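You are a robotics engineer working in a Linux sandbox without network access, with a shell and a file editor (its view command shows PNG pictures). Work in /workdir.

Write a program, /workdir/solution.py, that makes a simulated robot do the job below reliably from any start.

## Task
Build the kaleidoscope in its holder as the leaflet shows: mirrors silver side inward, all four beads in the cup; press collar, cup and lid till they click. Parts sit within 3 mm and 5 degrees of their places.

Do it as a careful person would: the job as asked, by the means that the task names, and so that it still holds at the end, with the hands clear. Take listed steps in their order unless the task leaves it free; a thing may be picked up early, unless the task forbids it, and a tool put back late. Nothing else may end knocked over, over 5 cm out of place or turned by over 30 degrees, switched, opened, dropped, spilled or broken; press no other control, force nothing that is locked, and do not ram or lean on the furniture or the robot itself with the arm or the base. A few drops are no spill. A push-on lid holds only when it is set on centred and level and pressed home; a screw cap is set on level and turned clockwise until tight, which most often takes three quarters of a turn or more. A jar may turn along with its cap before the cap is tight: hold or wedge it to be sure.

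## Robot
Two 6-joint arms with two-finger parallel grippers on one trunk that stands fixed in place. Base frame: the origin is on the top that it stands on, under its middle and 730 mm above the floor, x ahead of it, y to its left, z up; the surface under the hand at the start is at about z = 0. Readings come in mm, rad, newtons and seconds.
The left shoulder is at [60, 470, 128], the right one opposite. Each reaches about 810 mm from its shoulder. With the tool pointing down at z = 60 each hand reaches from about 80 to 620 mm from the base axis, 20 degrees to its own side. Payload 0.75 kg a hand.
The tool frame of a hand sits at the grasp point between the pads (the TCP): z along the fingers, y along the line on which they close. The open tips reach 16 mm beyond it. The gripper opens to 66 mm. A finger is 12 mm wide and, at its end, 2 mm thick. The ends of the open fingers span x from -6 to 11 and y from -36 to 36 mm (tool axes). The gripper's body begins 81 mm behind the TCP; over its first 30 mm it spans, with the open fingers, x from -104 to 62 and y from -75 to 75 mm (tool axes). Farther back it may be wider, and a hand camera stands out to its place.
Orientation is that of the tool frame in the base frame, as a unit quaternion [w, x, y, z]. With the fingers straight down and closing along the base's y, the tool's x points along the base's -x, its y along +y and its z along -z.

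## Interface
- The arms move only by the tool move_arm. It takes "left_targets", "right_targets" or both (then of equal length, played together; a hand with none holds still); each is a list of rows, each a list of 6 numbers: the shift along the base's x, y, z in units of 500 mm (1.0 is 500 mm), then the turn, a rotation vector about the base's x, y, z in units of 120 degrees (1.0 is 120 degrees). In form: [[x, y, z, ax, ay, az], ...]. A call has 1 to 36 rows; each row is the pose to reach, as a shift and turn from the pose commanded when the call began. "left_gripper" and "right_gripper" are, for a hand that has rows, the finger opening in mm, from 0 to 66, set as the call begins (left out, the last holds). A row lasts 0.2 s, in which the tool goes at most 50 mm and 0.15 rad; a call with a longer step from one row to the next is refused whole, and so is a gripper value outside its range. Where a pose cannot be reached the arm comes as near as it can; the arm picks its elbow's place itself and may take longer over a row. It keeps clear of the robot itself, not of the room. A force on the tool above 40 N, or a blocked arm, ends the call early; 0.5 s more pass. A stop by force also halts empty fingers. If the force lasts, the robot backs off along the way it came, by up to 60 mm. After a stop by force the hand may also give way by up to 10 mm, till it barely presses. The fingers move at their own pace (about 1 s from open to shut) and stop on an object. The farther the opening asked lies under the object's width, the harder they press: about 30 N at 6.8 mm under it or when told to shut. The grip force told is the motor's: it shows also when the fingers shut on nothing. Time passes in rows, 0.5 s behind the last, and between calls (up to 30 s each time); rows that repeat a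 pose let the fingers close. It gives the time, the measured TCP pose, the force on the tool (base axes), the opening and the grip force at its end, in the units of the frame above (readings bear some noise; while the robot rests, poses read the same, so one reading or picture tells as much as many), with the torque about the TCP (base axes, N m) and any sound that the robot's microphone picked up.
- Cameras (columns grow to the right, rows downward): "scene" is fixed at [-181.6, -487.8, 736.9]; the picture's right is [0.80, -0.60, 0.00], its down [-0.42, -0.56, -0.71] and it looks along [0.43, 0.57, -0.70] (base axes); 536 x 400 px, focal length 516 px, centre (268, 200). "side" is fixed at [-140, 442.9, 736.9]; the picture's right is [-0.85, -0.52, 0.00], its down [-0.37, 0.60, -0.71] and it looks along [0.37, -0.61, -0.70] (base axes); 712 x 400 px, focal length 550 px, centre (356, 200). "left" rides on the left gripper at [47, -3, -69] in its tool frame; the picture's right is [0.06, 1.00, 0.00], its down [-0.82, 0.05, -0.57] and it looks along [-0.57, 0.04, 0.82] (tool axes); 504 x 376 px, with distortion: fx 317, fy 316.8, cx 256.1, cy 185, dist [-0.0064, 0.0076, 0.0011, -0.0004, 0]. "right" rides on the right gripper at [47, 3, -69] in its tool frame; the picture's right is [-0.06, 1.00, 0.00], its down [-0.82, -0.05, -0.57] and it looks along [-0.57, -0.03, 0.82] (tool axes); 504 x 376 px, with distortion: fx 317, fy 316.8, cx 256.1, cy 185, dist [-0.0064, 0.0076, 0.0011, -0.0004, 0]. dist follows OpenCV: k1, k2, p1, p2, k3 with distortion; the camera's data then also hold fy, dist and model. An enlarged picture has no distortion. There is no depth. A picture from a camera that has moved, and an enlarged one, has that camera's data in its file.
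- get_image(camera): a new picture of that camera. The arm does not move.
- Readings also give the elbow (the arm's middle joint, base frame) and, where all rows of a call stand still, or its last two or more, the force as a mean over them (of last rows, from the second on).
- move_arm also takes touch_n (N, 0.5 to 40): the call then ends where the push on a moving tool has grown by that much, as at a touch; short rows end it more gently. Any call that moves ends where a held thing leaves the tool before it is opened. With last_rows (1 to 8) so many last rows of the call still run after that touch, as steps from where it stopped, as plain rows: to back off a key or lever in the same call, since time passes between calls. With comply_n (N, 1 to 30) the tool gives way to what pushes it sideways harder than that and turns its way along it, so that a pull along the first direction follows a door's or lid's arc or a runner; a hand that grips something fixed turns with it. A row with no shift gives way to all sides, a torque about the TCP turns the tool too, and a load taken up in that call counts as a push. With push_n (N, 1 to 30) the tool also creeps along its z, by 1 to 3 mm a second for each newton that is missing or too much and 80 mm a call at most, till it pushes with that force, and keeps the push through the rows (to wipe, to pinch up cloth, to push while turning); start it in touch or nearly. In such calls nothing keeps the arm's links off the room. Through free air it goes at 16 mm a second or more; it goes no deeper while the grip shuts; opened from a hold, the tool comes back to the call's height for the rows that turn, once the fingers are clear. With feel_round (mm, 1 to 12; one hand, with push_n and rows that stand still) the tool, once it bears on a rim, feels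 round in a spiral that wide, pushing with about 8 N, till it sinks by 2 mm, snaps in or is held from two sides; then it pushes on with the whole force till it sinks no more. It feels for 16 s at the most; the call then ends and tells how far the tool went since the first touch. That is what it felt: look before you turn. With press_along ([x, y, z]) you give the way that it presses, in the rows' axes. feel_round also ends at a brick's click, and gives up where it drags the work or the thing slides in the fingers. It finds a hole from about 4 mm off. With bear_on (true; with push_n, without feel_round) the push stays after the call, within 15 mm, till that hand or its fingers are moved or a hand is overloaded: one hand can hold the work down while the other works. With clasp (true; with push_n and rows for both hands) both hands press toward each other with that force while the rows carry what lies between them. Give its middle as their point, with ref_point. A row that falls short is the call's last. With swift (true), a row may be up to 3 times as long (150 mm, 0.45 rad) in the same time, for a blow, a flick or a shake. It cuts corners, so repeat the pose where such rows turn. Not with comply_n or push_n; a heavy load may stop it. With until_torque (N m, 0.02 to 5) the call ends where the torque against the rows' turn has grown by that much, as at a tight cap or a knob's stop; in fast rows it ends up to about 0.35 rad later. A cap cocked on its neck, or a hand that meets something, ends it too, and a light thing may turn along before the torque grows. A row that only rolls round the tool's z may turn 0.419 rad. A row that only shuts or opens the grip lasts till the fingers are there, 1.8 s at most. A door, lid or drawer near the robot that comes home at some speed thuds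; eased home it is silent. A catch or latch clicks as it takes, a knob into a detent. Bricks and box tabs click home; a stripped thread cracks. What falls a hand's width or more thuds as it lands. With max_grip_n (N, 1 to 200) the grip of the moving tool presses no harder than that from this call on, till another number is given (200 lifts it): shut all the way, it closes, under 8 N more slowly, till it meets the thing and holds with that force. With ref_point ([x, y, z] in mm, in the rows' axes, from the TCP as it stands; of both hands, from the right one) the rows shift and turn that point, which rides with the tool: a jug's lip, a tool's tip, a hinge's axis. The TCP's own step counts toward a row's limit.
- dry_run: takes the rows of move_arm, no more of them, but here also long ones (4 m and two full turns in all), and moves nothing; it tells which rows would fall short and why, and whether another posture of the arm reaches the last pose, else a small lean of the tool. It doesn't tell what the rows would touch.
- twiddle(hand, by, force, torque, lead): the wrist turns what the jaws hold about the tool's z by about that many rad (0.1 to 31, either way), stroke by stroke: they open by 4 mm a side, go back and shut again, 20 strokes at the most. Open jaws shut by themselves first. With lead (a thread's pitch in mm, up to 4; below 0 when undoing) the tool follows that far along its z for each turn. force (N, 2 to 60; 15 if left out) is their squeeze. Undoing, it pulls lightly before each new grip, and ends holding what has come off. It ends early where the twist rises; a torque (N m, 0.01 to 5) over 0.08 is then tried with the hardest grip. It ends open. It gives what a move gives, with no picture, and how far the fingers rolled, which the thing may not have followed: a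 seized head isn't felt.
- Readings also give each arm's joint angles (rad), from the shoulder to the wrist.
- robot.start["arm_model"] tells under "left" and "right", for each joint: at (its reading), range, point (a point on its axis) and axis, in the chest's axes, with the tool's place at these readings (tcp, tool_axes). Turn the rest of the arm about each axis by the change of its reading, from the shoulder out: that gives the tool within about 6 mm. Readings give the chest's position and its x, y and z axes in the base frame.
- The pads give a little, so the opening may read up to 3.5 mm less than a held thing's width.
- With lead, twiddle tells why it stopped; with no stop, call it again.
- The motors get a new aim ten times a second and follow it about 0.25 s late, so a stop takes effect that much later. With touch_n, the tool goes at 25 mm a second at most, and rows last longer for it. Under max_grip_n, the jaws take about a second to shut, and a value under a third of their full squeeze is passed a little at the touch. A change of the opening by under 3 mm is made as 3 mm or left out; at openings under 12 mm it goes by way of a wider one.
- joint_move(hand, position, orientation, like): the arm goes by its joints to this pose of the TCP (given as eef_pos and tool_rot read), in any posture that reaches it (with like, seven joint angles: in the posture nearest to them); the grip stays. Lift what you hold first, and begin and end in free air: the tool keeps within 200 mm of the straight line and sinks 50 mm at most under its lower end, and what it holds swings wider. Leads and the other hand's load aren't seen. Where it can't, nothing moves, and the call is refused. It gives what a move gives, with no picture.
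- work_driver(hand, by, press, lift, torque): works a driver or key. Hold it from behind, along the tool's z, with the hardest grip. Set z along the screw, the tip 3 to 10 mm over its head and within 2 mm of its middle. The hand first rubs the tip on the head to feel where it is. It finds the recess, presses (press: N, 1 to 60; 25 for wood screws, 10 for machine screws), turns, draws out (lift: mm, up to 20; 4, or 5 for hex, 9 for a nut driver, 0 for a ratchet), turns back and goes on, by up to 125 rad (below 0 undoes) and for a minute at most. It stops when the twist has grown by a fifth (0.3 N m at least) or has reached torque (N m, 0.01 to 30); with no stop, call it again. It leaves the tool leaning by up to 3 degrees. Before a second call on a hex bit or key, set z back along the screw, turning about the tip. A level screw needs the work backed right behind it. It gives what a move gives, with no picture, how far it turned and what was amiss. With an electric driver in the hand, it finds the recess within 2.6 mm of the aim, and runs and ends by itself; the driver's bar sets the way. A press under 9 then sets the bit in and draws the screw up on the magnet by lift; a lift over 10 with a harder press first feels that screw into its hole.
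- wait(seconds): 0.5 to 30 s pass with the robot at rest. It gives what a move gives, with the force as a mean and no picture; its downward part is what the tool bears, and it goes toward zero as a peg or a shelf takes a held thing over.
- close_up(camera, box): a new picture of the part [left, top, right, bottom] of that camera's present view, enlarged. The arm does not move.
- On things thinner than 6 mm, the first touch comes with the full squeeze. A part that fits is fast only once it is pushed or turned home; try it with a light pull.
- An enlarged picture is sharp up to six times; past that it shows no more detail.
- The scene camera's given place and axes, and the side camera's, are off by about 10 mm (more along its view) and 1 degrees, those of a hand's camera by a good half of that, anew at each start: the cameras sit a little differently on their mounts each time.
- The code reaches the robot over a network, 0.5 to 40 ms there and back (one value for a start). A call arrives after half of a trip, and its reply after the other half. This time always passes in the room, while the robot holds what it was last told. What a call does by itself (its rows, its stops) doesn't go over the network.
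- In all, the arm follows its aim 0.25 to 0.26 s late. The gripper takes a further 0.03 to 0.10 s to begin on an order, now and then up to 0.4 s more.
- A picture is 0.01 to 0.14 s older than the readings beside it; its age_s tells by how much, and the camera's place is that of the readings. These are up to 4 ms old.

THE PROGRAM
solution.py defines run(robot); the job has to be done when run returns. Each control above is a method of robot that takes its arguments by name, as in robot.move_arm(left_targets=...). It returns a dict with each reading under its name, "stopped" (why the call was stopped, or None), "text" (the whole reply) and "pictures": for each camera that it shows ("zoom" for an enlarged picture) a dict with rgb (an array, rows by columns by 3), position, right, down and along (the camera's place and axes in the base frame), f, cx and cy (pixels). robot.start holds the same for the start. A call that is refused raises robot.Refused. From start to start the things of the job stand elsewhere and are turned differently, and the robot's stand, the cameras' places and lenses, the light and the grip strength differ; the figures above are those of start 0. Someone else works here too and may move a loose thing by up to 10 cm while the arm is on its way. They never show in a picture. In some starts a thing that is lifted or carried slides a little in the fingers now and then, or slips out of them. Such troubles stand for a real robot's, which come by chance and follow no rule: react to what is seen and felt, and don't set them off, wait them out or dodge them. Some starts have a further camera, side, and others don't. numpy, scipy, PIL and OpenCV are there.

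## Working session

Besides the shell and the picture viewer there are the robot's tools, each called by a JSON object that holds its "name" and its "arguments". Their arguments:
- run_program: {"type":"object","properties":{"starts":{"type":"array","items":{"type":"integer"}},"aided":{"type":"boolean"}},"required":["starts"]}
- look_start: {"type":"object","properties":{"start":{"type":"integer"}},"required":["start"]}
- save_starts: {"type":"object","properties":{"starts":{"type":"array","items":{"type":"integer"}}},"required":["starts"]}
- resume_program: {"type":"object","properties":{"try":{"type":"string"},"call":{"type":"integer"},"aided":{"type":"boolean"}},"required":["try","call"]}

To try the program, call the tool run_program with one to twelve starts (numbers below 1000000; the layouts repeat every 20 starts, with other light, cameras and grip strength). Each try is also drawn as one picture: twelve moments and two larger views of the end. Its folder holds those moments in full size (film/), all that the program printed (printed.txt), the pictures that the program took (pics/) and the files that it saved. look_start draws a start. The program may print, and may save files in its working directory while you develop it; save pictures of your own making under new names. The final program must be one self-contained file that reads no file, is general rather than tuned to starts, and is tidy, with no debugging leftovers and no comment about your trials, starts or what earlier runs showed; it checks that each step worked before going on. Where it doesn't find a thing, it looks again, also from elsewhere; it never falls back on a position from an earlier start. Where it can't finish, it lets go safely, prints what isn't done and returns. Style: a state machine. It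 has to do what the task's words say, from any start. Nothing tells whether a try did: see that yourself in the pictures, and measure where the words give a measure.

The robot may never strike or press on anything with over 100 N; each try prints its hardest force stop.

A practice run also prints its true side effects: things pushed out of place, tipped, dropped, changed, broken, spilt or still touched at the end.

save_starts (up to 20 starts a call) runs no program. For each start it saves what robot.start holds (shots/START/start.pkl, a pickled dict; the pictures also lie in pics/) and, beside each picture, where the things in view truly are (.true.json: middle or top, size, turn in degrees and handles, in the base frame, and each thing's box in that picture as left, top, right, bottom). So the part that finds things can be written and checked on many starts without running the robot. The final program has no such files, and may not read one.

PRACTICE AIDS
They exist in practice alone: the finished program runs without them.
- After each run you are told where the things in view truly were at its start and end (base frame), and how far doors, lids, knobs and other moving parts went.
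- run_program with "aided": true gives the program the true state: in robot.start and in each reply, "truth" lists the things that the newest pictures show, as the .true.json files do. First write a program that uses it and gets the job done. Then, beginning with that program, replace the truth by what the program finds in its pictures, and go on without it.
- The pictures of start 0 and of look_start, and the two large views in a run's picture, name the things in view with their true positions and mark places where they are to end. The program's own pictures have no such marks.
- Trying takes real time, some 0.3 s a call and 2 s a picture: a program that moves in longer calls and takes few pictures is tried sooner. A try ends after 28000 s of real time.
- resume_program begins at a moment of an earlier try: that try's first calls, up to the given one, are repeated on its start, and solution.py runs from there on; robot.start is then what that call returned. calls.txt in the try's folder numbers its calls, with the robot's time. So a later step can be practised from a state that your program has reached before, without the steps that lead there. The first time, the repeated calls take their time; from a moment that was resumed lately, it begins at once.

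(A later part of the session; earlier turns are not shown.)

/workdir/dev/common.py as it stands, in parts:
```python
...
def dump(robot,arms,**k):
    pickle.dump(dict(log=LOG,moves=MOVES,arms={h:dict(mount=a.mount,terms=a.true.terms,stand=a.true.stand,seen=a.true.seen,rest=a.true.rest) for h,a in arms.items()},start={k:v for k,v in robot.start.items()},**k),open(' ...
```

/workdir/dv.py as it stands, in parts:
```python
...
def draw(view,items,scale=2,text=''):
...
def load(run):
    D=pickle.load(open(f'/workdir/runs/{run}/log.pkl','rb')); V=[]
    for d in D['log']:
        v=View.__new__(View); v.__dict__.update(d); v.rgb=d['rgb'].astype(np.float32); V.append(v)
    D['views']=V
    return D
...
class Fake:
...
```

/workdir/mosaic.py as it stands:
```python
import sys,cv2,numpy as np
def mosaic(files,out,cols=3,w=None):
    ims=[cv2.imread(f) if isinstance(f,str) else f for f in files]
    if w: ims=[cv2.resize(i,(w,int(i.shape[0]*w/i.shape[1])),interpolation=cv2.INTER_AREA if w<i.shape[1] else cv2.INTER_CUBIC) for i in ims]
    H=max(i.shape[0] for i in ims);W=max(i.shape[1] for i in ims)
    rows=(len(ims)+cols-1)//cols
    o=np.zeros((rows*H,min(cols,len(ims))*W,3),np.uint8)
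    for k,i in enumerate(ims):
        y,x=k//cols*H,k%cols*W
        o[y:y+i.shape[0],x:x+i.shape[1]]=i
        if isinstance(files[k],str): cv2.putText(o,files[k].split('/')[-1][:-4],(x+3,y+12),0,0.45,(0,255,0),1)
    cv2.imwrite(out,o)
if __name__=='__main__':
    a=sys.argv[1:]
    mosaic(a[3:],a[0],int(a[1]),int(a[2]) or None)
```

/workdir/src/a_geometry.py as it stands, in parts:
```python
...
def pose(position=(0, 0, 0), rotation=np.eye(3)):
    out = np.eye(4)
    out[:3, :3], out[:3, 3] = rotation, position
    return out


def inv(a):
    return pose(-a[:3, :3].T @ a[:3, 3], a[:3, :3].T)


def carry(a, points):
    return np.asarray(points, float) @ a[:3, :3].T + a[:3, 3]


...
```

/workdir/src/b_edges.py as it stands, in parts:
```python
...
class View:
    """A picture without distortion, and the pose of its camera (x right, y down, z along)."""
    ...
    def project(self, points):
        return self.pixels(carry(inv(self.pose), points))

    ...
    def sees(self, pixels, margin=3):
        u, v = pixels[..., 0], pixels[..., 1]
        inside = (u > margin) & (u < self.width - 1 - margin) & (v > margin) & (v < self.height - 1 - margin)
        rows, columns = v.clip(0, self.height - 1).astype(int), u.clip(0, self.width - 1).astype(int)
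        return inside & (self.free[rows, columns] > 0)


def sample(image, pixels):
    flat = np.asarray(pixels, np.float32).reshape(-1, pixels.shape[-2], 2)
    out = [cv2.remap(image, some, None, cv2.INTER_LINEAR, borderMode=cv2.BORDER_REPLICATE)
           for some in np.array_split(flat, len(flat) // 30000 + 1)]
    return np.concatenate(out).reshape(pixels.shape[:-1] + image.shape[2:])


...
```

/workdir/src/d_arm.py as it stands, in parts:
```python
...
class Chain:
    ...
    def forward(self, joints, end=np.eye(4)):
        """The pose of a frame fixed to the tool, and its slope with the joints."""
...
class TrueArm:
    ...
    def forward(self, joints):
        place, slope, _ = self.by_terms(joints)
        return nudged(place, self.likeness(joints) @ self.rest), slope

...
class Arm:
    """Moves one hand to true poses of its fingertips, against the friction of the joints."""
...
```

```bash
cd /workdir && grep -n "lid" runs/014_start209/log.txt | head -20; awk '/^take lid/{f=1} f' runs/014_start209/log.txt | head -50 | cut -c1-200
```

```text
14:. find lid [ 65.51 -212.43 11.77] z[ 13.24 -12.92] yaw 3.0
429:approach lid right t=517 n=344
433:. again lid [ 67.41 -211.83 9.08] z[ -4.61 -24.67] yaw -1.7 | true [ 67. -214. 16.] yaw -26.0 tilt 20 est-true [-0.1 -0.4 -1.5]
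434:choose lid right t=569 n=347
435:approach lid right t=569 n=347
440:. again lid [ 65.78 -213.78 7.2 ] z[ 9.31 -4.76] yaw -0.5 | true [ 67. -214. 16.] yaw -26.0 tilt 20 est-true [-0.2 -0.3 -2.9]
441:choose lid right t=581 n=352
442:approach lid right t=581 n=352
447:. again lid [ 66.33 -213.57 8.4 ] z[14.13 -5.82] yaw -0.1 | true [ 67. -214. 16.] yaw -26.0 tilt 20 est-true [ 0.8 -0.2 -1.8]
450:. again lid [ 67.62 -213.02 10.26] z[-11.95 -23.35] yaw -3.8 | true [ 67. -214. 16.] yaw -26.0 tilt 20 est-true [-0.6 -1.5 -0.4]
451:choose lid right t=595 n=358
452:approach lid right t=595 n=358
457:. again lid [ 66.42 -212.74 9.87] z[ 14.78 -12.99] yaw 0.6 | true [ 67. -214. 16.] yaw -26.0 tilt 20 est-true [ 1. -0.1 -0.5]
458:choose lid right t=605 n=362
459:approach lid right t=605 n=362
464:. again lid [ 65.15 -211.79 8.69] z[ 13.06 -15.27] yaw 3.2 | true [ 67. -214. 16.] yaw -26.0 tilt 20 est-true [-0.5 0.6 -1.7]
467:. again lid [ 66.45 -213.14 10.38] z[ 17.84 -11.18] yaw 0.4 | true [ 67. -214. 16.] yaw -26.0 tilt 20 est-true [ 1.3 -0.3 -0. ]
468:choose lid right t=616 n=367
469:approach lid right t=616 n=367
474:. again lid [ 64.8 -211.8 8.59] z[ 14.1 -12.18] yaw 1.8 | true [ 67. -214. 16.] yaw -26.0 tilt 20 est-true [-0.7 0.9 -1.7]
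take lid right t=627 n=372
. line [ 68.8 -216.5 25. ] err [-0. 1.3 0.2] [ 0. -0.3 0.4] F [ 7. 5. -2.]
. settle 1 [ 3.2 -2.4 13.9] -> [ 2.9 -3.7 13.9]
. line [ 66. -213.3 13.2] err [ 0.7 -0.8 -0.4] [-0.1 -0.2 0.2] F [2. 0. 4.]
. settle 2 [ 1.2 -1.3 1.5] -> [0.6 0.1 1.5]
. line [ 65.8 -212.3 11.4] err [ 0.6 -0.2 0. ] [-0. 0.1 -0.2] F [ 2. -0. 3.]
. grip 0 -> 55.3 32.7
. line [ 70.1 -217. 25. ] err [-1.1 -0.3 0.4] [-0.1 0.1 -0.1] F [ 0. 1. -6.]
carry_over lid right t=636 n=380
. line [ 68.9 -217.2 190.7] err [-1.1 -0.7 0.1] [ 0.1 -0.3 0.4] F [-0. -0. -6.]
. learn v89 (122, 0.84) [-0.1 -0.4 0.2] [-0. 0.1 -0.1]
. held [0.15 0.57 1.27] z[ 0.97 -3.13] yaw -39.8 | true [ 68. -219. 194.] yaw -25.0 tilt 20 est-true [ 0.8 -0.8 1.4]
. line [ 0.5 0.1 166. ] err [-0. -0.3 -0.3] [-0. 0.1 -0.2] F [0. 2. 2.]
aim lid right t=643 n=383
. learn v90 (92, 1.0) [ 0.2 -0.1 -0. ] [ 0. 0. -0.]
. held [0.21 0.63 1.4 ] z[ 0.94 -3.37] yaw -39.7 | true [ 0. 0. 169.] yaw -88.0 tilt 0 est-true [ 0.1 -0.4 1.2]
. line [ 0.6 0.1 159.4] err [ 0.3 0.7 -0.9] [ 0.2 0.1 -0.3] F [1. 4. 4.]
. settle 4 [ 0.3 0.7 -0.9] -> [-0.1 -0.1 -4. ]
. learn v91 (99, 0.98) [ 0.1 -0.1 0. ] [0. 0. 0.]
. held [0.22 0.63 1.37] z[ 0.85 -3.35] yaw -39.7 | true [ 0. 0. 159.] yaw -88.0 tilt 1 est-true [-0. -0.2 1.1]
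. line [ 0.6 0.1 155.4] err [-0.4 0.2 -1.4] [-0. 0.1 0.2] F [ 4. 15. 3.]
insert lid right t=650 n=389
. line [ 0.6 0.1 144.4] err [-0. 0.1 1.2] [ 0. -0.1 0.2] F [ 3. 14. 3.]
press lid right t=651 n=390
. push 9 F [ 2. 10. 10.] tip [ 1.08 1.42 144.19] z[ 3.62 -0.07] yaw -99.9 w 55.3
. ! snap None F [ 1. 6. 16.] w 55.1
. push 14 F [ 1. 6. 16.] tip [ 0.74 1.96 143.64] z[3.71 0.87] yaw -99.9 w 55.1
release lid right t=656 n=393
. grip 66 -> 65.9 0.1
. ! thud None F [ -2. -13. -5.] w 65.9
. line [ 1.1 1.6 193. ] err [-0.2 -0.6 1.2] [ 0. 0.1 -0. ] F [ -2. -13. -5.]
check lid right t=660 n=395
. line [ -4. -10.8 191.1] err [ 0.8 0.9 -0.8] [-0.2 0.2 0. ] F [ 2. 13. 3.]
. grip 66 -> 65.9 0.0
. learn v92 (160, 0.89) [ 0.1 -0.1 -0. ] [0. 0. 0.]
. seated lid None | true [148. -2. 29.] tilt 103; tube [66. 28. 48.] 13.0 103
. line [-30.6 11. 189.2] err [0.2 0.2 0.2] [ 0.3 -0.2 0.1] F [1. 5. 4.]
. grip 66 -> 65.9 0.0
. learn v93 (163, 0.94) [ 0.1 -0.1 -0.3] [-0. -0. -0.]
. seated lid None | true [148. -2. 29.] tilt 103; tube [66. 28. 48.] 13.0 103
. line [-30.3 11. 193. ] err [-0. -0.5 1.7] [0.1 0. 0. ] F [ -1. -14. -6.]
. line [ 11.8 -36.9 192.6] err [ 0.4 0.5 -0.9] [-0. -0.1 -0.2] F [ 3. 14. 3.]
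. grip 66 -> 65.9 0.0
. learn v94 (193, 0.86) [-0. 0.4 0.1] [-0. 0. 0.]
. seated lid None | true [148. -2. 29.] tilt 103; tube [66. 28. 48.] 13.0 103
choose lid right t=672 n=405
look_around lid right t=672 n=405
. grip 66 -> 65.9 0.1
. learn v95 (394, 0.91) [0.1 0. 0.4] [-0. -0. 0.]
. learn v96 (410, 0.79) [ 0.2 0.2 -0.5] [-0. 0.1 -0. ]
```

```bash
cd /workdir && awk '/^choose .*/{c=$0} /purple/{f=1} f' runs/014_start202/log.txt | grep -v "learn\|find " | sed -n 1,400p | grep -n -A45 "^approach purple" | head -75 | cut -c1-180
```

```text
314:approach purple bead left t=366 n=313
315-. grip 26.0 -> 26.0 0.0
316-. line [ 66.3 -27.6 88.8] err [ 0.9 -0.8 1.4] [-0.5 -0.2 0. ] F [ 0. -2. 3.]
317-. again purple bead None | true [ 10. 2. 132.] tilt 0; [ -6. 12. 132.] tilt 0; [ -4. -10. 132.] tilt 0; [ 66. -28. 20.] tilt 0;
318-choose purple bead left t=512 n=317
319-look_around purple bead left t=512 n=317
320-. line [ 69.3 -27. 192.3] err [ 0.3 -0.1 -2.7] [ 0.6 -0.1 0. ] F [ 1. -0. -5.]
321-. grip 66 -> 66.0 0.1
322-. grip 66 -> 65.6 0.0
323-find_parts purple bead right t=552 n=331
324-choose purple bead right t=552 n=331
325:approach purple bead left t=534 n=332
326-. grip 26.0 -> 26.0 0.0
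327-. line [ 66.2 -27.7 88.8] err [ 1.2 -0.1 2.3] [-0.3 -0.1 -0.2] F [ 1. -1. 4.]
328-. again purple bead None | true [ 10. 2. 132.] tilt 0; [ -6. 12. 132.] tilt 0; [ -4. -10. 132.] tilt 0; [ 66. -28. 20.] tilt 0;
329-choose purple bead left t=570 n=336
330-look_around purple bead left t=570 n=336
331-. line [ 67.5 -27.7 192.3] err [ 0.4 0.9 -3.9] [ 0.6 -0. 0. ] F [-1. 0. -6.]
332-. line [ 68. -26.8 192.3] err [ 0.1 0.1 -0.7] [ 0. -0.1 0.1] F [ 0. -1. -4.]
333-. grip 66 -> 66.0 0.1
334-. grip 66 -> 65.6 0.1
335-find_parts purple bead right t=610 n=351
336-choose purple bead right t=610 n=351
337:approach purple bead left t=592 n=352
338-. grip 26.0 -> 26.0 0.0
339-. line [ 66. -28. 88.8] err [ 1.7 -0.7 2.4] [-0.4 -0.1 0.4] F [ 1. -1. 4.]
340-. again purple bead None | true [ 10. 2. 132.] tilt 0; [ -6. 12. 132.] tilt 0; [ -4. -10. 132.] tilt 0; [ 66. -28. 20.] tilt 0;
341-choose purple bead left t=628 n=356
342-look_around purple bead left t=628 n=356
343-. line [ 67.7 -28.6 192.3] err [ 1. 1.6 -3.8] [ 0.5 0.1 -0.2] F [-1. -1. -4.]
344-. line [ 68.7 -27. 192.3] err [-0.4 0.5 0.8] [ 0. 0. -0.3] F [-2. 2. -5.]
345-. grip 66 -> 66.0 0.0
346-. grip 66 -> 65.6 0.0
347-find_parts purple bead right t=668 n=371
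348-choose purple bead right t=668 n=371
349:approach purple bead left t=650 n=372
350-. grip 26.0 -> 26.0 0.0
351-. line [ 66.1 -28. 88.8] err [ 0.4 -1.2 0.6] [-0.3 -0. -0. ] F [ 1. -2. 4.]
352-. again purple bead None | true [ 10. 2. 132.] tilt 0; [ -6. 12. 132.] tilt 0; [ -4. -10. 132.] tilt 0; [ 66. -28. 20.] tilt 0;
353-choose purple bead left t=686 n=376
354-look_around purple bead left t=686 n=376
355-. line [ 66.5 -29.2 192.3] err [ 0.5 2.3 -2.5] [ 0.4 -0. 0.1] F [ 0. 0. -6.]
356-. grip 66 -> 66.0 0.1
357-. grip 66 -> 65.6 0.1
358-find_parts purple bead right t=726 n=390
359-choose purple bead right t=726 n=390
360:approach purple bead left t=708 n=391
361-. grip 26.0 -> 26.0 0.1
362-. line [ 65.9 -27.9 88.8] err [ 0.8 -1.7 1.5] [-0.3 -0.1 -0.1] F [ 2. -2. 3.]
363-. again purple bead None | true [ 10. 2. 132.] tilt 0; [ -6. 12. 132.] tilt 0; [ -4. -10. 132.] tilt 0; [ 66. -28. 20.] tilt 0;
364-choose purple bead left t=744 n=395
365-look_around purple bead left t=744 n=395
366-. line [ 66.7 -29.7 192.3] err [-0.9 1.1 0.5] [ 0.3 0.1 -0.1] F [-2. 1. -6.]
367-. grip 66 -> 66.0 0.1
368-. grip 66 -> 65.6 0.1
369-find_parts purple bead right t=783 n=409
370-choose purple bead right t=783 n=409
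371:approach purple bead left t=765 n=410
372-. grip 26.0 -> 26.0 0.0
373-. line [ 65.9 -28.1 88.8] err [ 1.3 -0.4 2.5] [-0.4 -0.4 0.3] F [ 2. -2. 5.]
374-. again purple bead None | true [ 10. 2. 132.] tilt 0; [ -6. 12. 132.] tilt 0; [ -4. -10. 132.] tilt 0; [ 66. -28. 20.] tilt 0;
375-choose purple bead left t=801 n=414
376-look_around purple bead left t=801 n=414
377-. line [ 67.2 -28.5 192.3] err [ 0.8 0.4 -3. ] [ 0.4 0. -0.1] F [ 0. -0. -6.]
378-. grip 66 -> 66.0 0.1
379-. grip 66 -> 65.6 0.0
380-find_parts purple bead right t=841 n=428
381-choose purple bead right t=841 n=428
382-give_up purple bead right t=841 n=428
383-finish right t=841 n=428
```

```bash
cd /workdir && cat > /tmp/a.py <<'E'
from dv import *
ims=[]
for run,name in (('014_start202','purple bead'),('014_start207','orange bead'),('014_start206','red bead')):
    D=load(run); vs=[v for v in D['views'] if v.part==name and v.state=='approach']
    print(run,len(vs))
    for v in vs[:1]:
        im=draw(v,[],1,run); im[v.free==0]//=2
        b=[np.array(t['centre'])-(183,40,0) for t in (v.truth.get('things',v.truth) if isinstance(v.truth,dict) else v.truth) if t['name']=='faceted bead']
        for p in b: cv2.circle(im,tuple(v.project(p).round().astype(int)),25,(0,255,0),1)
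        print(v.pose[:3,3],b)
        ims.append(im)
D=load('014_start210'); vs=[v for v in D['views'] if v.part=='green bead' and v.state=='check']
for v in vs[:3]:
    im=draw(v,[],1,'210'); im[v.free==0]//=2; ims.append(im)
mosaic(ims,'pics/m.png',3)
E
python3 - < /tmp/a.py; awk '/^approach green/{f=1} f' runs/014_start210/log.txt | head -45 | cut -c1-200
```

```text
014_start202 6
[123.52  25.66 145.31] [array([ 10.,   2., 132.]), array([ -6.,  12., 132.]), array([ -4., -10., 132.]), array([ 66., -28.,  20.])]
014_start207 6
[ 68.5  -32.07 193.21] [array([ 13.,   1., 132.]), array([ -6.,   8., 132.]), array([ 60., -29.,  20.]), array([  67., -158.,   20.])]
014_start206 4
[-37.5   56.45 182.52] [array([-33.,  50.,  20.]), array([-107., -221.,   20.]), array([-119.,  100.,   20.]), array([  -1., -107.,   20.])]
approach green bead left t=383 n=223
. grip 26.0 -> 25.9 0.0
. line [ 71.5 -30.3 88.8] err [1. 0.7 1.2] [ 0.1 -0.1 0. ] F [ 0. -0. 3.]
. learn v62 (221, 0.86) [ 0.4 -0.7 -0.7] [0.4 0.1 0.2]
. again green bead [ 70.95 -31.41 12. ] z[0. 0.] yaw 0.0 | true [ 71. -30. 20.] yaw 78.0 tilt 0 est-true [-0.1 -1.4 -0.5]
. line [ 70.2 -32. 42.8] err [ 0.4 -0. 1.4] [ 0.1 -0.3 0.1] F [ 1. -1. 4.]
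. learn v63 (119, 0.67) [-0.1 0.3 -0.1] [-0. -0. 0.1]
. again green bead [ 71.1 -30.87 12. ] z[0. 0.] yaw 0.0 | true [ 71. -30. 20.] yaw 78.0 tilt 0 est-true [ 0.1 -0.9 -0.5]
take green bead left t=393 n=227
. line [ 70.4 -31.5 33.8] err [-0.7 -0.2 -0.1] [-0.3 0.2 -0.1] F [ 0. -0. 4.]
. line [ 70.4 -31.5 18.8] err [-0.2 0.9 -1.1] [ 0.1 -0. -0.1] F [-0. 1. 2.]
. settle 4 [-0.2 0.9 0.9] -> [ 0.2 -0.4 -1.1]
. grip 0 -> 14.4 33.2
. line [ 70.3 -32. 30.7] err [-0.4 -0.1 -1.9] [0.3 0.3 0.2] F [ 1. -0. -7.]
carry_over green bead left t=402 n=235
. line [ 69.9 -32.1 191.4] err [-0.6 -0.8 2.2] [-0.1 -0.1 -0.3] F [-6. 10. -4.]
. learn v64 (134, 0.8) [ 0.1 -1. -0.2] [0.3 0.2 0.1]
. held [2.72 0. 2.86] z[-23.29 0.21] yaw 42.4 | true [ 70. -32. 196.] yaw 78.0 tilt 1 est-true [ 0.5 -1. 1.2]
. line [ 0.2 11.3 169.2] err [-1.5 -0.5 2.5] [-0.4 0.1 -0.4] F [-0. -1. 5.]
aim green bead left t=409 n=238
. learn v65 (116, 1.0) [ 0. 0.1 -0.4] [ 0.1 -0. -0.1]
. held [2.72 0. 2.86] z[-23.29 0.21] yaw 42.4 | true [ -2. 13. 174.] yaw 137.0 tilt 1 est-true [ 0.6 -0.8 1. ]
. settle 1 [-1.4 -0.5 9.5] -> [ 0.2 -0.2 9.1]
. line [ 0.2 11.3 161.7] err [ 0.8 -0.1 1.5] [-0.2 -0. 0.2] F [ 0. -1. 4.]
. settle 6 [ 0.8 -0.1 1.5] -> [-0.2 -0.1 -0.7]
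. learn v66 (119, 0.98) [ 0.1 0.1 -0. ] [-0. -0. -0.]
. held [2.72 0. 2.86] z[-23.29 0.21] yaw 42.4 | true [ 0. 13. 164.] yaw 138.0 tilt 0 est-true [-0.1 -0.4 0.8]
. line [ 0.2 11.3 157.7] err [-1. -0.5 0.6] [-0.2 0.1 -0. ] F [ 0. -2. 3.]
. settle 1 [-1. -0.5 0.6] -> [-0.1 -0.5 0.2]
. line [ 0.2 11.3 151.7] err [1.3 0.6 1.4] [-0.1 -0.1 0.4] F [-0. -1. 3.]
release green bead left t=419 n=249
. grip 22 -> 22.4 0.1
. line [ 1. 11.8 191.4] err [-0.6 0.7 0.5] [-0.1 0. -0. ] F [ 1. -2. -5.]
check green bead left t=423 n=251
. line [ -4.6 26. 181.3] err [-0.3 0.2 0.4] [-0.2 -0.1 -0. ] F [ 0. -0. 3.]
. grip 66 -> 65.9 0.1
. learn v67 (124, 0.87) [ 0. -0. 0.1] [-0. -0. -0.]
. seated red bead [ 11.27 -6.55 123.9 ] z[0. 0.] yaw 0.0 | true [ 10. -1. 132.] yaw -145.0 tilt 0 est-true [ 1.3 -5.6 -0.6] tube [ 0. 0. 58.] -90.0 0
. seated green bead None | true [ 10. -1. 132.] tilt 0; [ 2. 13. 132.] tilt 0; [ -59. -224. 20.] tilt 0; [ 90. -124. 8.] tilt 0; tube [ 0. 0. 58.] -90.0 0
. line [ -5.2 25.9 191.4] err [-0.8 1.1 -0. ] [0.2 0.2 0. ] F [ 1. -1. -5.]
. line [ 27.6 15.8 188.3] err [ 0.1 -0.5 0.2] [-0.3 -0.1 -0.1] F [ 0. -2. 4.]
. grip 66 -> 65.9 0.1
. learn v68 (194, 0.87) [ 0.1 -0. 0. ] [0. 0. 0.]
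. seated green bead None | true [ 10. -1. 132.] tilt 0; [ 2. 13. 132.] tilt 0; [ -59. -224. 20.] tilt 0; [ 90. -124. 8.] tilt 0; tube [ 0. 0. 58.] -90.0 0
. line [ 27.7 15.6 191.4] err [-0.1 0.6 -0.4] [ 0.3 0.1 -0.1] F [-4. 6. -2.]
```

View /workdir/pics/m.png

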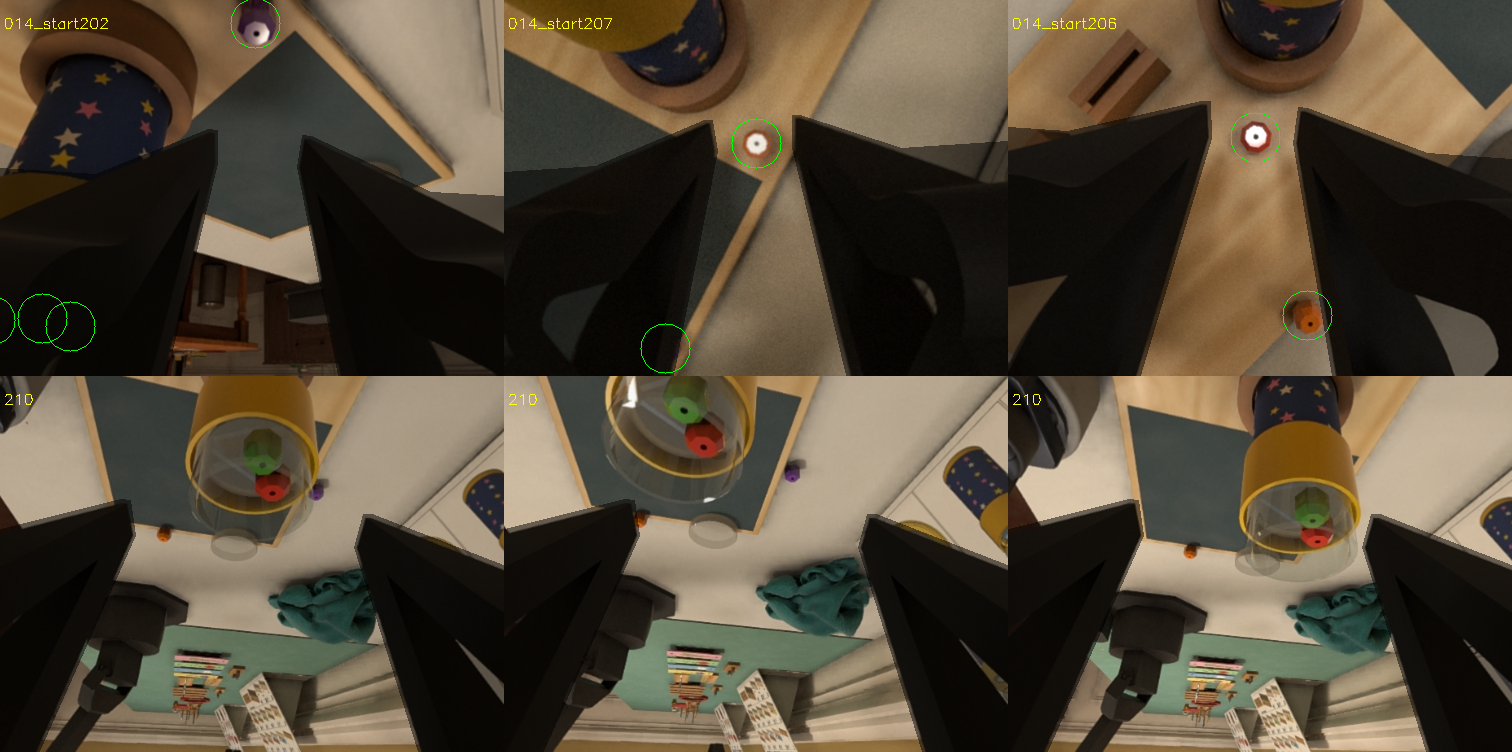

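```bash
cd /workdir && ls runs | tr '\n' ' ' && cat > dev/beads_data.py <<'E'
from dv import *
import glob
out=[]
for run in sorted(os.path.basename(os.path.dirname(p)) for p in glob.glob('runs/*/log.pkl')):
    if run<'010': continue
    try: D=load(run)
    except Exception as e: print(run,e); continue
    vs=D['views']
    if not vs or getattr(vs[0],'truth',None) is None: continue
    T=lambda v:(v.truth.get('things',v.truth) if isinstance(v.truth,dict) else v.truth) or []
    tube=[t for v in vs for t in T(v) if t['name']=='kaleidoscope tube']
    O=np.array(tube[0]['centre'])*(1,1,0); O=np.array([183.,40 if O[1]>15 else -10,0])
    n=0
    for k,v in enumerate(vs):
        b=[np.array(t['centre'])-O for t in T(v) if t['name']=='faceted bead']
        if v.width!=504 or v.f>330 or not hasattr(v,'state'): continue
        if v.state in('calibrate',) or (v.part and 'bead' in v.part and v.state in('approach','check')):
            out.append(dict(run=run,k=k,state=v.state,part=v.part,beads=b,view=dict(v.__dict__,rgb=v.rgb.astype(np.uint8),truth=None))); n+=1
    print(run,n,end='; ')
pickle.dump(out,open('/tmp/beads.pkl','wb'))
print(T(vs[0])[0])
E
python3 - < dev/beads_data.py
```

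```text
002_start0 003_start0 004_start0 004_start20 005_start1 005_start2 006_start1 006_start2 007_start1 007_start22 008_start100 008_start101 008_start102 008_start103 008_start104 008_start105 008_start106 008_start107 008_start108 008_start109 009_start110 009_start111 009_start112 009_start113 009_start114 009_start115 009_start116 009_start117 009_start118 009_start119 010_start101 010_start102 011_start101 012_start200 012_start202 012_start203 012_start204 012_start205 012_start206 012_start207 012_start208 013_start203 013_start208 014_start200 014_start202 014_start204 014_start206 014_start207 014_start209 014_start210 014_start211 010_start101 tuple indices must be integers or slices, not str
010_start102 tuple indices must be integers or slices, not str
012_start200 10; 012_start202 10; 012_start203 10; 012_start204 10; 012_start205 10; 012_start206 10; 012_start207 10; 012_start208 10; 013_start203 10; 013_start208 10; 014_start200 10; 014_start202 25; 014_start204 22; 014_start206 24; 014_start207 22; 014_start209 22; 014_start210 18; 014_start211 22; {'name': 'mirror strip', 'centre': [213.0, 235.0, 63.0], 'size': [30.0, 2.0, 102.0], 'yaw': -90.0, 'tilt': 0, 'foot_top_z': [12.0, 114.0]}
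```

```bash
cd /workdir && cat > /tmp/a.py <<'E'
from dv import *
data=pickle.load(open('/tmp/beads.pkl','rb'))
def mk(d):
    v=View.__new__(View); v.__dict__.update(d['view']); v.rgb=v.rgb.astype(np.float32); return v
def crop(v,p,s=64):
    d=np.linalg.norm(p-v.pose[:3,3]); r=1.7*8.2*v.f/d; c=v.project(p)
    g=np.linspace(-r,r,s); P=c+np.stack(np.meshgrid(g,g),-1)
    return sample(v.rgb,P).clip(0,255).astype(np.uint8)[:,:,::-1]
A=[];B=[]
for d in data:
    v=mk(d)
    for p in d['beads']:
        if carry(inv(v.pose),p)[2]>20 and v.sees(v.project(p),4):
            if d['state']=='check' and p[2]>100: B.append(crop(v,p))
            elif d['state']=='approach' and p[2]<100 or d['state']=='calibrate' and d['run']>'013': A.append(crop(v,p))
print(len(A),len(B))
def sheet(L,n=24):
    L=L+[L[0]*0]*(-len(L)%n); return np.vstack([np.hstack(L[i:i+n]) for i in range(0,len(L),n)])
cv2.imwrite('pics/m.png',np.vstack([sheet(A[::max(1,len(A)//240)][:264]),sheet(B)]))
E
python3 - < /tmp/a.py
```

```text
347 56
```

View /workdir/pics/m.png

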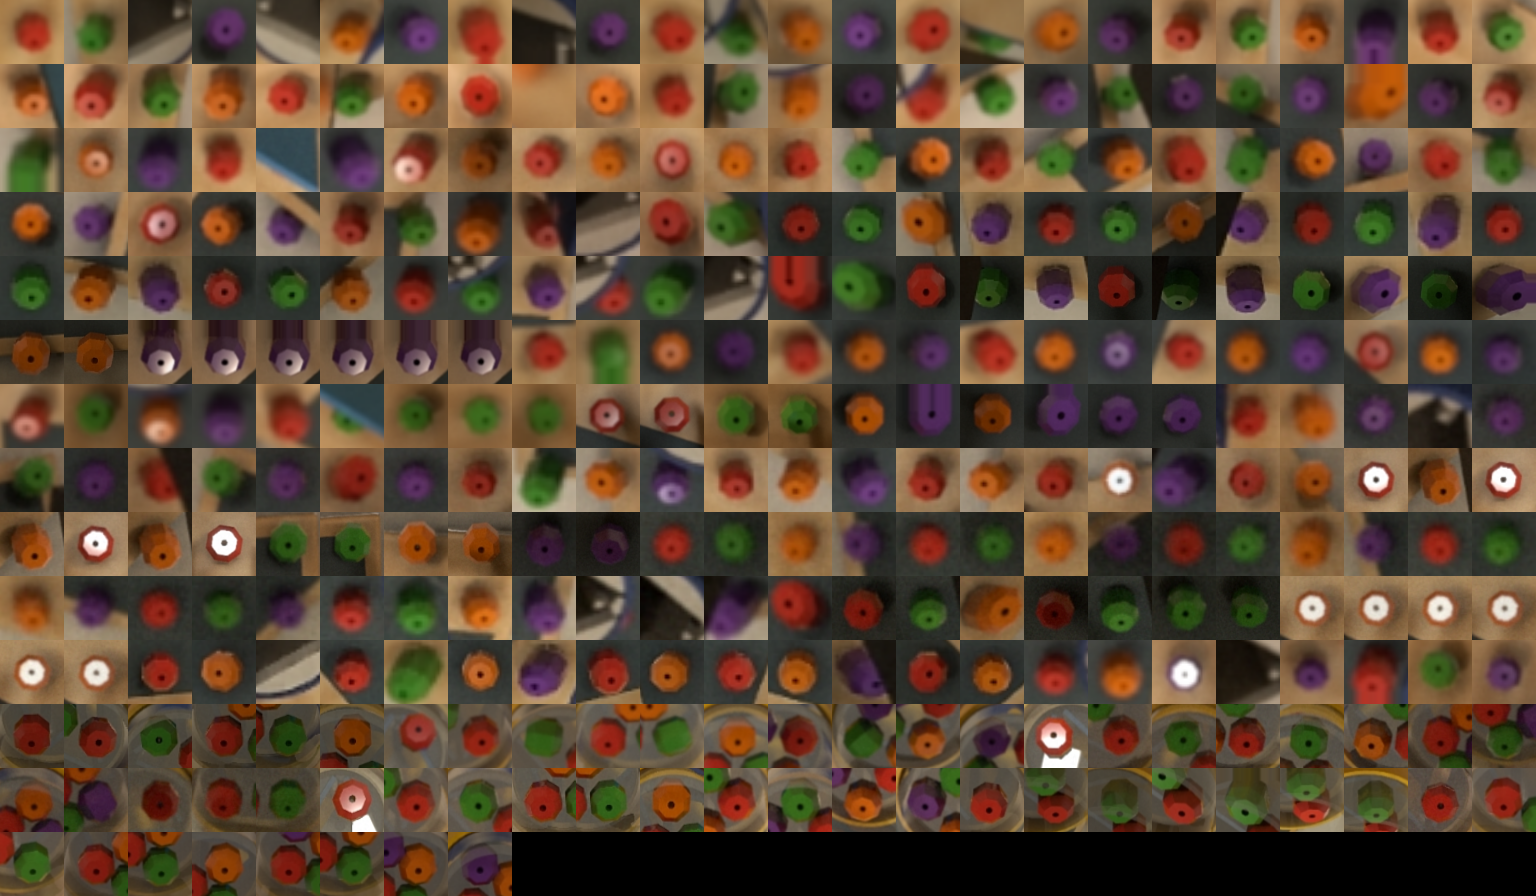

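```bash
cd /workdir && awk '$0 ~ /6[4-6][0-9]\./' runs/014_start209/calls.txt | head -30; head -3 runs/014_start209/calls.txt; cat > /tmp/a.py <<'E'
from dv import *
D=load('014_start209')
F=D['follow']; k=[i for i,f in enumerate(F) if f['state']=='release'][-1]
a=Arm(Fake(D['start']),'right'); d=D['arms']['right']; a.true.stand=d['stand']; a.true.terms=d['terms']; a.true.seen=d['seen']; a.true.rest=d['rest']
for f in F[k-2:k+2]:
    print(f['state'],f['hand'],f['j0'],'lag',f['lag']*1e3,'F',f['F'])
    print(a.true.forward(f['j0'])[0][:3,3],[a.true.forward(j)[0][:3,3] for j in f['path']],a.true.forward(f['j1'])[0][:3,3])
    print((f['path']-f['j0'])*1e3)
E
python3 - < /tmp/a.py; ls runs/014_start209/pics | tail -40 | head -30 | tr '\n' ' '
```

```text
471 642.0 s move_arm
472 643.1 s move_arm
473 643.1 s get_image
474 644.7 s move_arm
475 645.6 s move_arm
476 646.5 s move_arm
477 647.5 s move_arm
478 648.4 s move_arm
479 648.4 s get_image
480 649.8 s move_arm
481 651.1 s move_arm
482 653.2 s move_arm
483 655.3 s move_arm
484 656.1 s joint_move
485 658.0 s move_arm
486 659.7 s move_arm
487 660.6 s move_arm
488 661.6 s move_arm
489 663.3 s move_arm
490 663.3 s get_image
491 664.5 s move_arm
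492 665.4 s move_arm
493 667.1 s move_arm
494 667.1 s get_image
495 668.1 s move_arm
496 669.4 s move_arm
1 1.4 s move_arm
2 2.1 s joint_move
3 5.2 s move_arm
aim right [ 1.36  0.45  1.14 -0.1   1.55 -0.04] lag [ 0.65 -1.48  6.04 -1.46 -3.63  1.98] F [ 4. 15.  3.]
[  0.62  -0.1  155.36] [array([  0.66,   0.2 , 155.32])] [  0.3    0.38 153.93]
[[ -0.34  -7.33  11.67   0.8  -14.18  -2.46]]
insert right [ 1.36  0.45  1.15 -0.09  1.53 -0.05] lag [ 0.75 -1.06  6.97 -1.04 -4.68  1.09] F [ 3. 14.  3.]
[  0.3    0.38 153.93] [array([  0.42,   0.32, 150.73]), array([  0.53,   0.26, 147.53]), array([  0.65,   0.2 , 144.33])] [  0.65   0.29 145.48]
[[ -0.17  -0.01  10.57  -0.35 -10.82   1.52]
 [ -0.34   0.11  20.94  -0.71 -21.56   3.06]
 [ -0.5    0.36  31.11  -1.08 -32.22   4.59]]
release right [ 1.36  0.42  1.23 -0.1   1.44 -0.04] lag [ 0.93 -1.27  5.99 -1.36 -3.77 -0.17] F [ -2. -13.  -5.]
[  1.11   1.68 144.02] [array([  1.12,   1.69, 153.8 ]), array([  1.14,   1.69, 163.58]), array([  1.15,   1.68, 173.35]), array([  1.16,   1.67, 183.12]), array([  1.17,   1.66, 192.89])] [  1.     1.1  194.12]
[[   0.17   -2.03  -29.09    0.04   31.02   -1.9 ]
 [   0.35   -2.91  -59.96   -0.     62.69   -3.8 ]
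 [   0.55   -2.57  -92.78   -0.13   95.08   -5.73]
 [   0.77   -0.91 -127.7    -0.36  128.3    -7.7 ]
 [   0.99    2.17 -164.97   -0.69  162.44   -9.72]]
check right [ 1.36  0.42  1.06 -0.1   1.61 -0.05] lag [ 0.82 -1.91  5.56 -1.02 -2.65 -0.27] F [ 3. 16.  4.]
[  1.     1.1  194.12] [array([ -3.87, -10.7 , 192.93])] [ -2.    -9.45 190.87]
[[  2.72 -15.46  28.3    4.08  29.4   -1.1 ]]
550_right.json 550_right.png 552_right.json 552_right.png 554_right.json 554_right.png 556_right.json 556_right.png 558_right.json 558_right.png 563_left.json 563_left.png 565_left.json 565_left.png 567_left.json 567_left.png 569_left.json 569_left.png 571_left.json 571_left.png 575_left.json 575_left.png 577_left.json 577_left.png 579_left.json 579_left.png 581_left.json 581_left.png 584_left.json 584_left.png 
```

```bash
cd /workdir && cat > solution.py <<'E'
import numpy as np
def run(robot):
    def tr(r):
        t=r.get('truth'); t=t.get('things',t) if isinstance(t,dict) else t
        print(r['clock'],np.round(r['right_eef_pos'],1),r['right_gripper_width'],r.get('heard'),[(x['name'][:6],x['centre'],x['tilt']) for x in t or [] if x['name'] in('kaleidoscope tube','frosted lid')])
    tr(robot.get_image(camera='right')); tr(robot.get_image(camera='scene'))
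    robot.close_up(camera='scene',box=[130,90,330,240])
    for k in range(5):
        r=robot.move_arm(right_targets=[[0,0,8/500,0,0,0]]*2); tr(r); tr(robot.get_image(camera='right'))
E
```

```text
(no output)
```

{"name": "resume_program", "arguments": {"try": "014_start209", "call": 485, "aided": true}}

```text
start 209: the program crashed; ended at 658 s after 1 calls; force stops 0; side effects: kal lid is still touched; picture: runs/015_start209/film.png
truly, at the start (base frame, mm): mirror strip middle [213.0, 185.0, 63.0], turned -90.0 degrees; mirror strip middle [213.0, 125.0, 63.0], turned -90.0 degrees; mirror strip middle [213.0, 65.0, 63.0], turned -90.0 degrees; faceted bead middle [147.0, -71.0, 20.0], turned 154.0 degrees; faceted bead middle [130.0, 192.0, 20.0], turned -43.0 degrees; faceted bead middle [237.0, -157.0, 20.0], turned -129.0 degrees; faceted bead middle [182.0, 85.0, 20.0], turned 63.0 degrees; tube collar middle [277.0, 98.0, 26.0], turned 140.0 degrees; bead cup middle [275.0, -48.0, 23.0], turned 113.0 degrees; frosted lid middle [250.0, -223.0, 17.0], turned -26.0 degrees; kaleidoscope tube middle [183.0, -10.0, 58.0], turned -90.0 degrees; kaleidoscope leaflet middle [496.0, -12.0, 133.0], turned -91.0 degrees; yellow painted t-shirt middle [396.0, 359.0, 32.0], its own corners (two of the hem, then the upper outer ends) [[317.0, 355.0, 1.0], [389.0, 363.0, 1.0], [445.0, 261.0, 1.0], [341.0, 436.0, 1.0]], the middle of its top edge [480.0, 337.0, 5.0], 20% lying open; kit board middle [163.0, -10.0, 19.0], turned -90.0 degrees; teal painting smock middle [399.0, -367.0, 24.0], its own corners (two of the hem, then the upper outer ends) [[412.0, -271.0, 5.0], [487.0, -453.0, 3.0], [424.0, -410.0, 8.0], [344.0, -373.0,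 3.0]], the middle of its top edge [465.0, -343.0, 1.0], 20% lying open
truly, at the end (base frame, mm): mirror strip middle [175.0, -19.0, 68.0], turned 149.0 degrees; mirror strip middle [175.0, 1.0, 68.0], turned 29.0 degrees; mirror strip middle [192.0, -9.0, 68.0], turned -91.0 degrees; faceted bead middle [189.0, -4.0, 133.0], turned -164.0 degrees; faceted bead middle [174.0, 2.0, 132.0], turned -123.0 degrees; faceted bead middle [183.0, -22.0, 133.0], turned -63.0 degrees; faceted bead middle [166.0, -12.0, 132.0], turned 22.0 degrees; tube collar middle [180.0, -8.0, 113.0], turned -116.0 degrees; bead cup middle [179.0, -8.0, 136.0], turned -5.0 degrees; frosted lid middle [179.0, -7.0, 148.0], turned -88.0 degrees; kaleidoscope tube middle [181.0, -9.0, 59.0], turned -91.0 degrees; kit board middle [163.0, -10.0, 19.0], turned -90.0 degrees; yellow painted t-shirt middle [396.0, 359.0, 32.0], its own corners (two of the hem, then the upper outer ends) [[317.0, 355.0, 1.0], [389.0, 363.0, 1.0], [445.0, 261.0, 1.0], [341.0, 436.0, 1.0]], the middle of its top edge [480.0, 337.0, 5.0], 20% lying open; kaleidoscope leaflet middle [496.0, -12.0, 133.0], turned -91.0 degrees; teal painting smock middle [399.0, -367.0, 24.0], its own corners (two of the hem, then the upper outer ends) [[412.0, -271.0, 5.0], [487.0, -453.0, 3.0], [424.0, -410.0, 8.0], [344.0, -373.0, 3.0]], the middle of its top edge [465.0, -343.0, 1.0], 20% lying open
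Traceback (most recent call last):
  File "solution.py", line 6, in run
    tr(robot.get_image(camera='right')); tr(robot.get_image(camera='scene'))
    ~~^^^^^^^^^^^^^^^^^^^^^^^^^^^^^^^^^
  File "solution.py", line 5, in tr
    print(r['clock'],np.round(r['right_eef_pos'],1),r['right_gripper_width'],r.get('heard'),[(x['name'][:6],x['centre'],x['tilt']) for x in t or [] if x['name'] in('kaleidoscope tube','frosted lid')])
          ~^^^^^^^^^
KeyError: 'clock'
```

```bash
cd /workdir && cat > solution.py <<'E'
import numpy as np
def run(robot):
    def tr(r):
        t=r.get('truth'); t=t.get('things',t) if isinstance(t,dict) else t
        print(r.get('clock'),r.get('right_eef_pos'),r.get('right_gripper_width'),r.get('right_contact_force'),r.get('heard'),[(x['name'][:6],x['centre'],x['tilt']) for x in t or [] if x['name'] in('kaleidoscope tube','frosted lid')])
    tr(robot.start)
    tr(robot.get_image(camera='right'))
    robot.close_up(camera='right',box=[100,60,400,284])
    robot.close_up(camera='scene',box=[130,60,330,210])
    for k in range(4):
        r=robot.move_arm(right_targets=[[0,0,6/500,0,0,0]]*2); tr(r); tr(robot.get_image(camera='right'))
E
```

```text
(no output)
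```

{"name": "resume_program", "arguments": {"try": "014_start209", "call": 485, "aided": true}}

```text
start 209: the program ran to its end; ended at 662 s after 11 calls; force stops 0; side effects: kal lid is still touched; picture: runs/016_start209/film.png
truly, at the start (base frame, mm): mirror strip middle [213.0, 185.0, 63.0], turned -90.0 degrees; mirror strip middle [213.0, 125.0, 63.0], turned -90.0 degrees; mirror strip middle [213.0, 65.0, 63.0], turned -90.0 degrees; faceted bead middle [147.0, -71.0, 20.0], turned 154.0 degrees; faceted bead middle [130.0, 192.0, 20.0], turned -43.0 degrees; faceted bead middle [237.0, -157.0, 20.0], turned -129.0 degrees; faceted bead middle [182.0, 85.0, 20.0], turned 63.0 degrees; tube collar middle [277.0, 98.0, 26.0], turned 140.0 degrees; bead cup middle [275.0, -48.0, 23.0], turned 113.0 degrees; frosted lid middle [250.0, -223.0, 17.0], turned -26.0 degrees; kaleidoscope tube middle [183.0, -10.0, 58.0], turned -90.0 degrees; kaleidoscope leaflet middle [496.0, -12.0, 133.0], turned -91.0 degrees; yellow painted t-shirt middle [396.0, 359.0, 32.0], its own corners (two of the hem, then the upper outer ends) [[317.0, 355.0, 1.0], [389.0, 363.0, 1.0], [445.0, 261.0, 1.0], [341.0, 436.0, 1.0]], the middle of its top edge [480.0, 337.0, 5.0], 20% lying open; kit board middle [163.0, -10.0, 19.0], turned -90.0 degrees; teal painting smock middle [399.0, -367.0, 24.0], its own corners (two of the hem, then the upper outer ends) [[412.0, -271.0, 5.0], [487.0, -453.0, 3.0], [424.0, -410.0, 8.0], [344.0, -373.0, 3.0]], the middle of its top edge [465.0, -343.0, 1.0], 20% lying open
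truly, at the end (base frame, mm): tube collar middle [180.0, -8.0, 135.0], turned -116.0 degrees; bead cup middle [179.0, -8.0, 158.0], turned -4.0 degrees; frosted lid middle [179.0, -7.0, 170.0], turned -88.0 degrees; kaleidoscope tube middle [181.0, -9.0, 81.0], turned -90.0 degrees; kit board middle [163.0, -10.0, 19.0], turned -90.0 degrees; yellow painted t-shirt middle [396.0, 359.0, 32.0], its own corners (two of the hem, then the upper outer ends) [[317.0, 355.0, 1.0], [389.0, 363.0, 1.0], [445.0, 261.0, 1.0], [341.0, 436.0, 1.0]], the middle of its top edge [480.0, 337.0, 5.0], 20% lying open; kaleidoscope leaflet middle [496.0, -12.0, 133.0], turned -91.0 degrees; teal painting smock middle [399.0, -367.0, 24.0], its own corners (two of the hem, then the upper outer ends) [[412.0, -271.0, 5.0], [487.0, -453.0, 3.0], [424.0, -410.0, 8.0], [344.0, -373.0, 3.0]], the middle of its top edge [465.0, -343.0, 1.0], 20% lying open
658.0 [180.1, 2.2, 157.0] 65.9 [-1.3, -6.5, -5.4] None [('froste', [179.0, -7.0, 148.0], 2), ('kaleid', [181.0, -9.0, 59.0], 2)]
None None None None None [('froste', [179.0, -7.0, 148.0], 2), ('kaleid', [181.0, -9.0, 59.0], 2)]
658.9 [180.0, 1.8, 161.4] 65.9 [-1.2, -8.8, -6.0] None [('froste', [179.0, -8.0, 152.0], 2), ('kaleid', [181.0, -9.0, 63.0], 2)]
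None None None None None [('froste', [179.0, -8.0, 152.0], 2), ('kaleid', [181.0, -9.0, 63.0], 2)]
659.9 [180.1, 2.4, 166.4] 65.9 [-1.3, -8.6, -5.0] None [('froste', [179.0, -8.0, 158.0], 2), ('kaleid', [181.0, -9.0, 68.0], 2)]
None None None None None [('froste', [179.0, -8.0, 158.0], 2), ('kaleid', [181.0, -9.0, 68.0], 2)]
660.8 [180.5, 2.7, 174.4] 65.9 [-2.1, -8.6, -6.4] None [('froste', [179.0, -7.0, 165.0], 2), ('kaleid', [181.0, -9.0, 76.0], 2)]
None None None None None [('froste', [179.0, -7.0, 165.0], 2), ('kaleid', [181.0, -9.0, 76.0], 2)]
661.7 [180.1, 2.2, 179.2] 65.9 [-1.9, -8.9, -7.1] None [('froste', [179.0, -7.0, 170.0], 2), ('kaleid', [181.0, -9.0, 81.0], 2)]
None None None None None [('froste', [179.0, -7.0, 170.0], 2), ('kaleid', [181.0, -9.0, 81.0], 2)]
```

```bash
cd /workdir && ls runs/016_start209/pics; python3 - <<'E'
import cv2,glob
from mosaic import mosaic
f=sorted(glob.glob('runs/016_start209/pics/*zoom*.png'))+sorted(glob.glob('runs/016_start209/pics/*right.png'))[-1:]
ims=[cv2.imread(x) for x in f]; print([i.shape for i in ims])
ims=[(255*(cv2.resize(i,(750,560))/255.)**0.6).astype('uint8') for i in ims]
mosaic(ims[:2],'pics/m.png',2)
E
```

```text
536_right.json
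536_right.png
537_zoom.json
537_zoom.png
538_zoom.json
538_zoom.png
540_right.json
540_right.png
542_right.json
542_right.png
544_right.json
544_right.png
546_right.json
546_right.png
[(376, 504, 3), (400, 536, 3), (376, 504, 3)]
```

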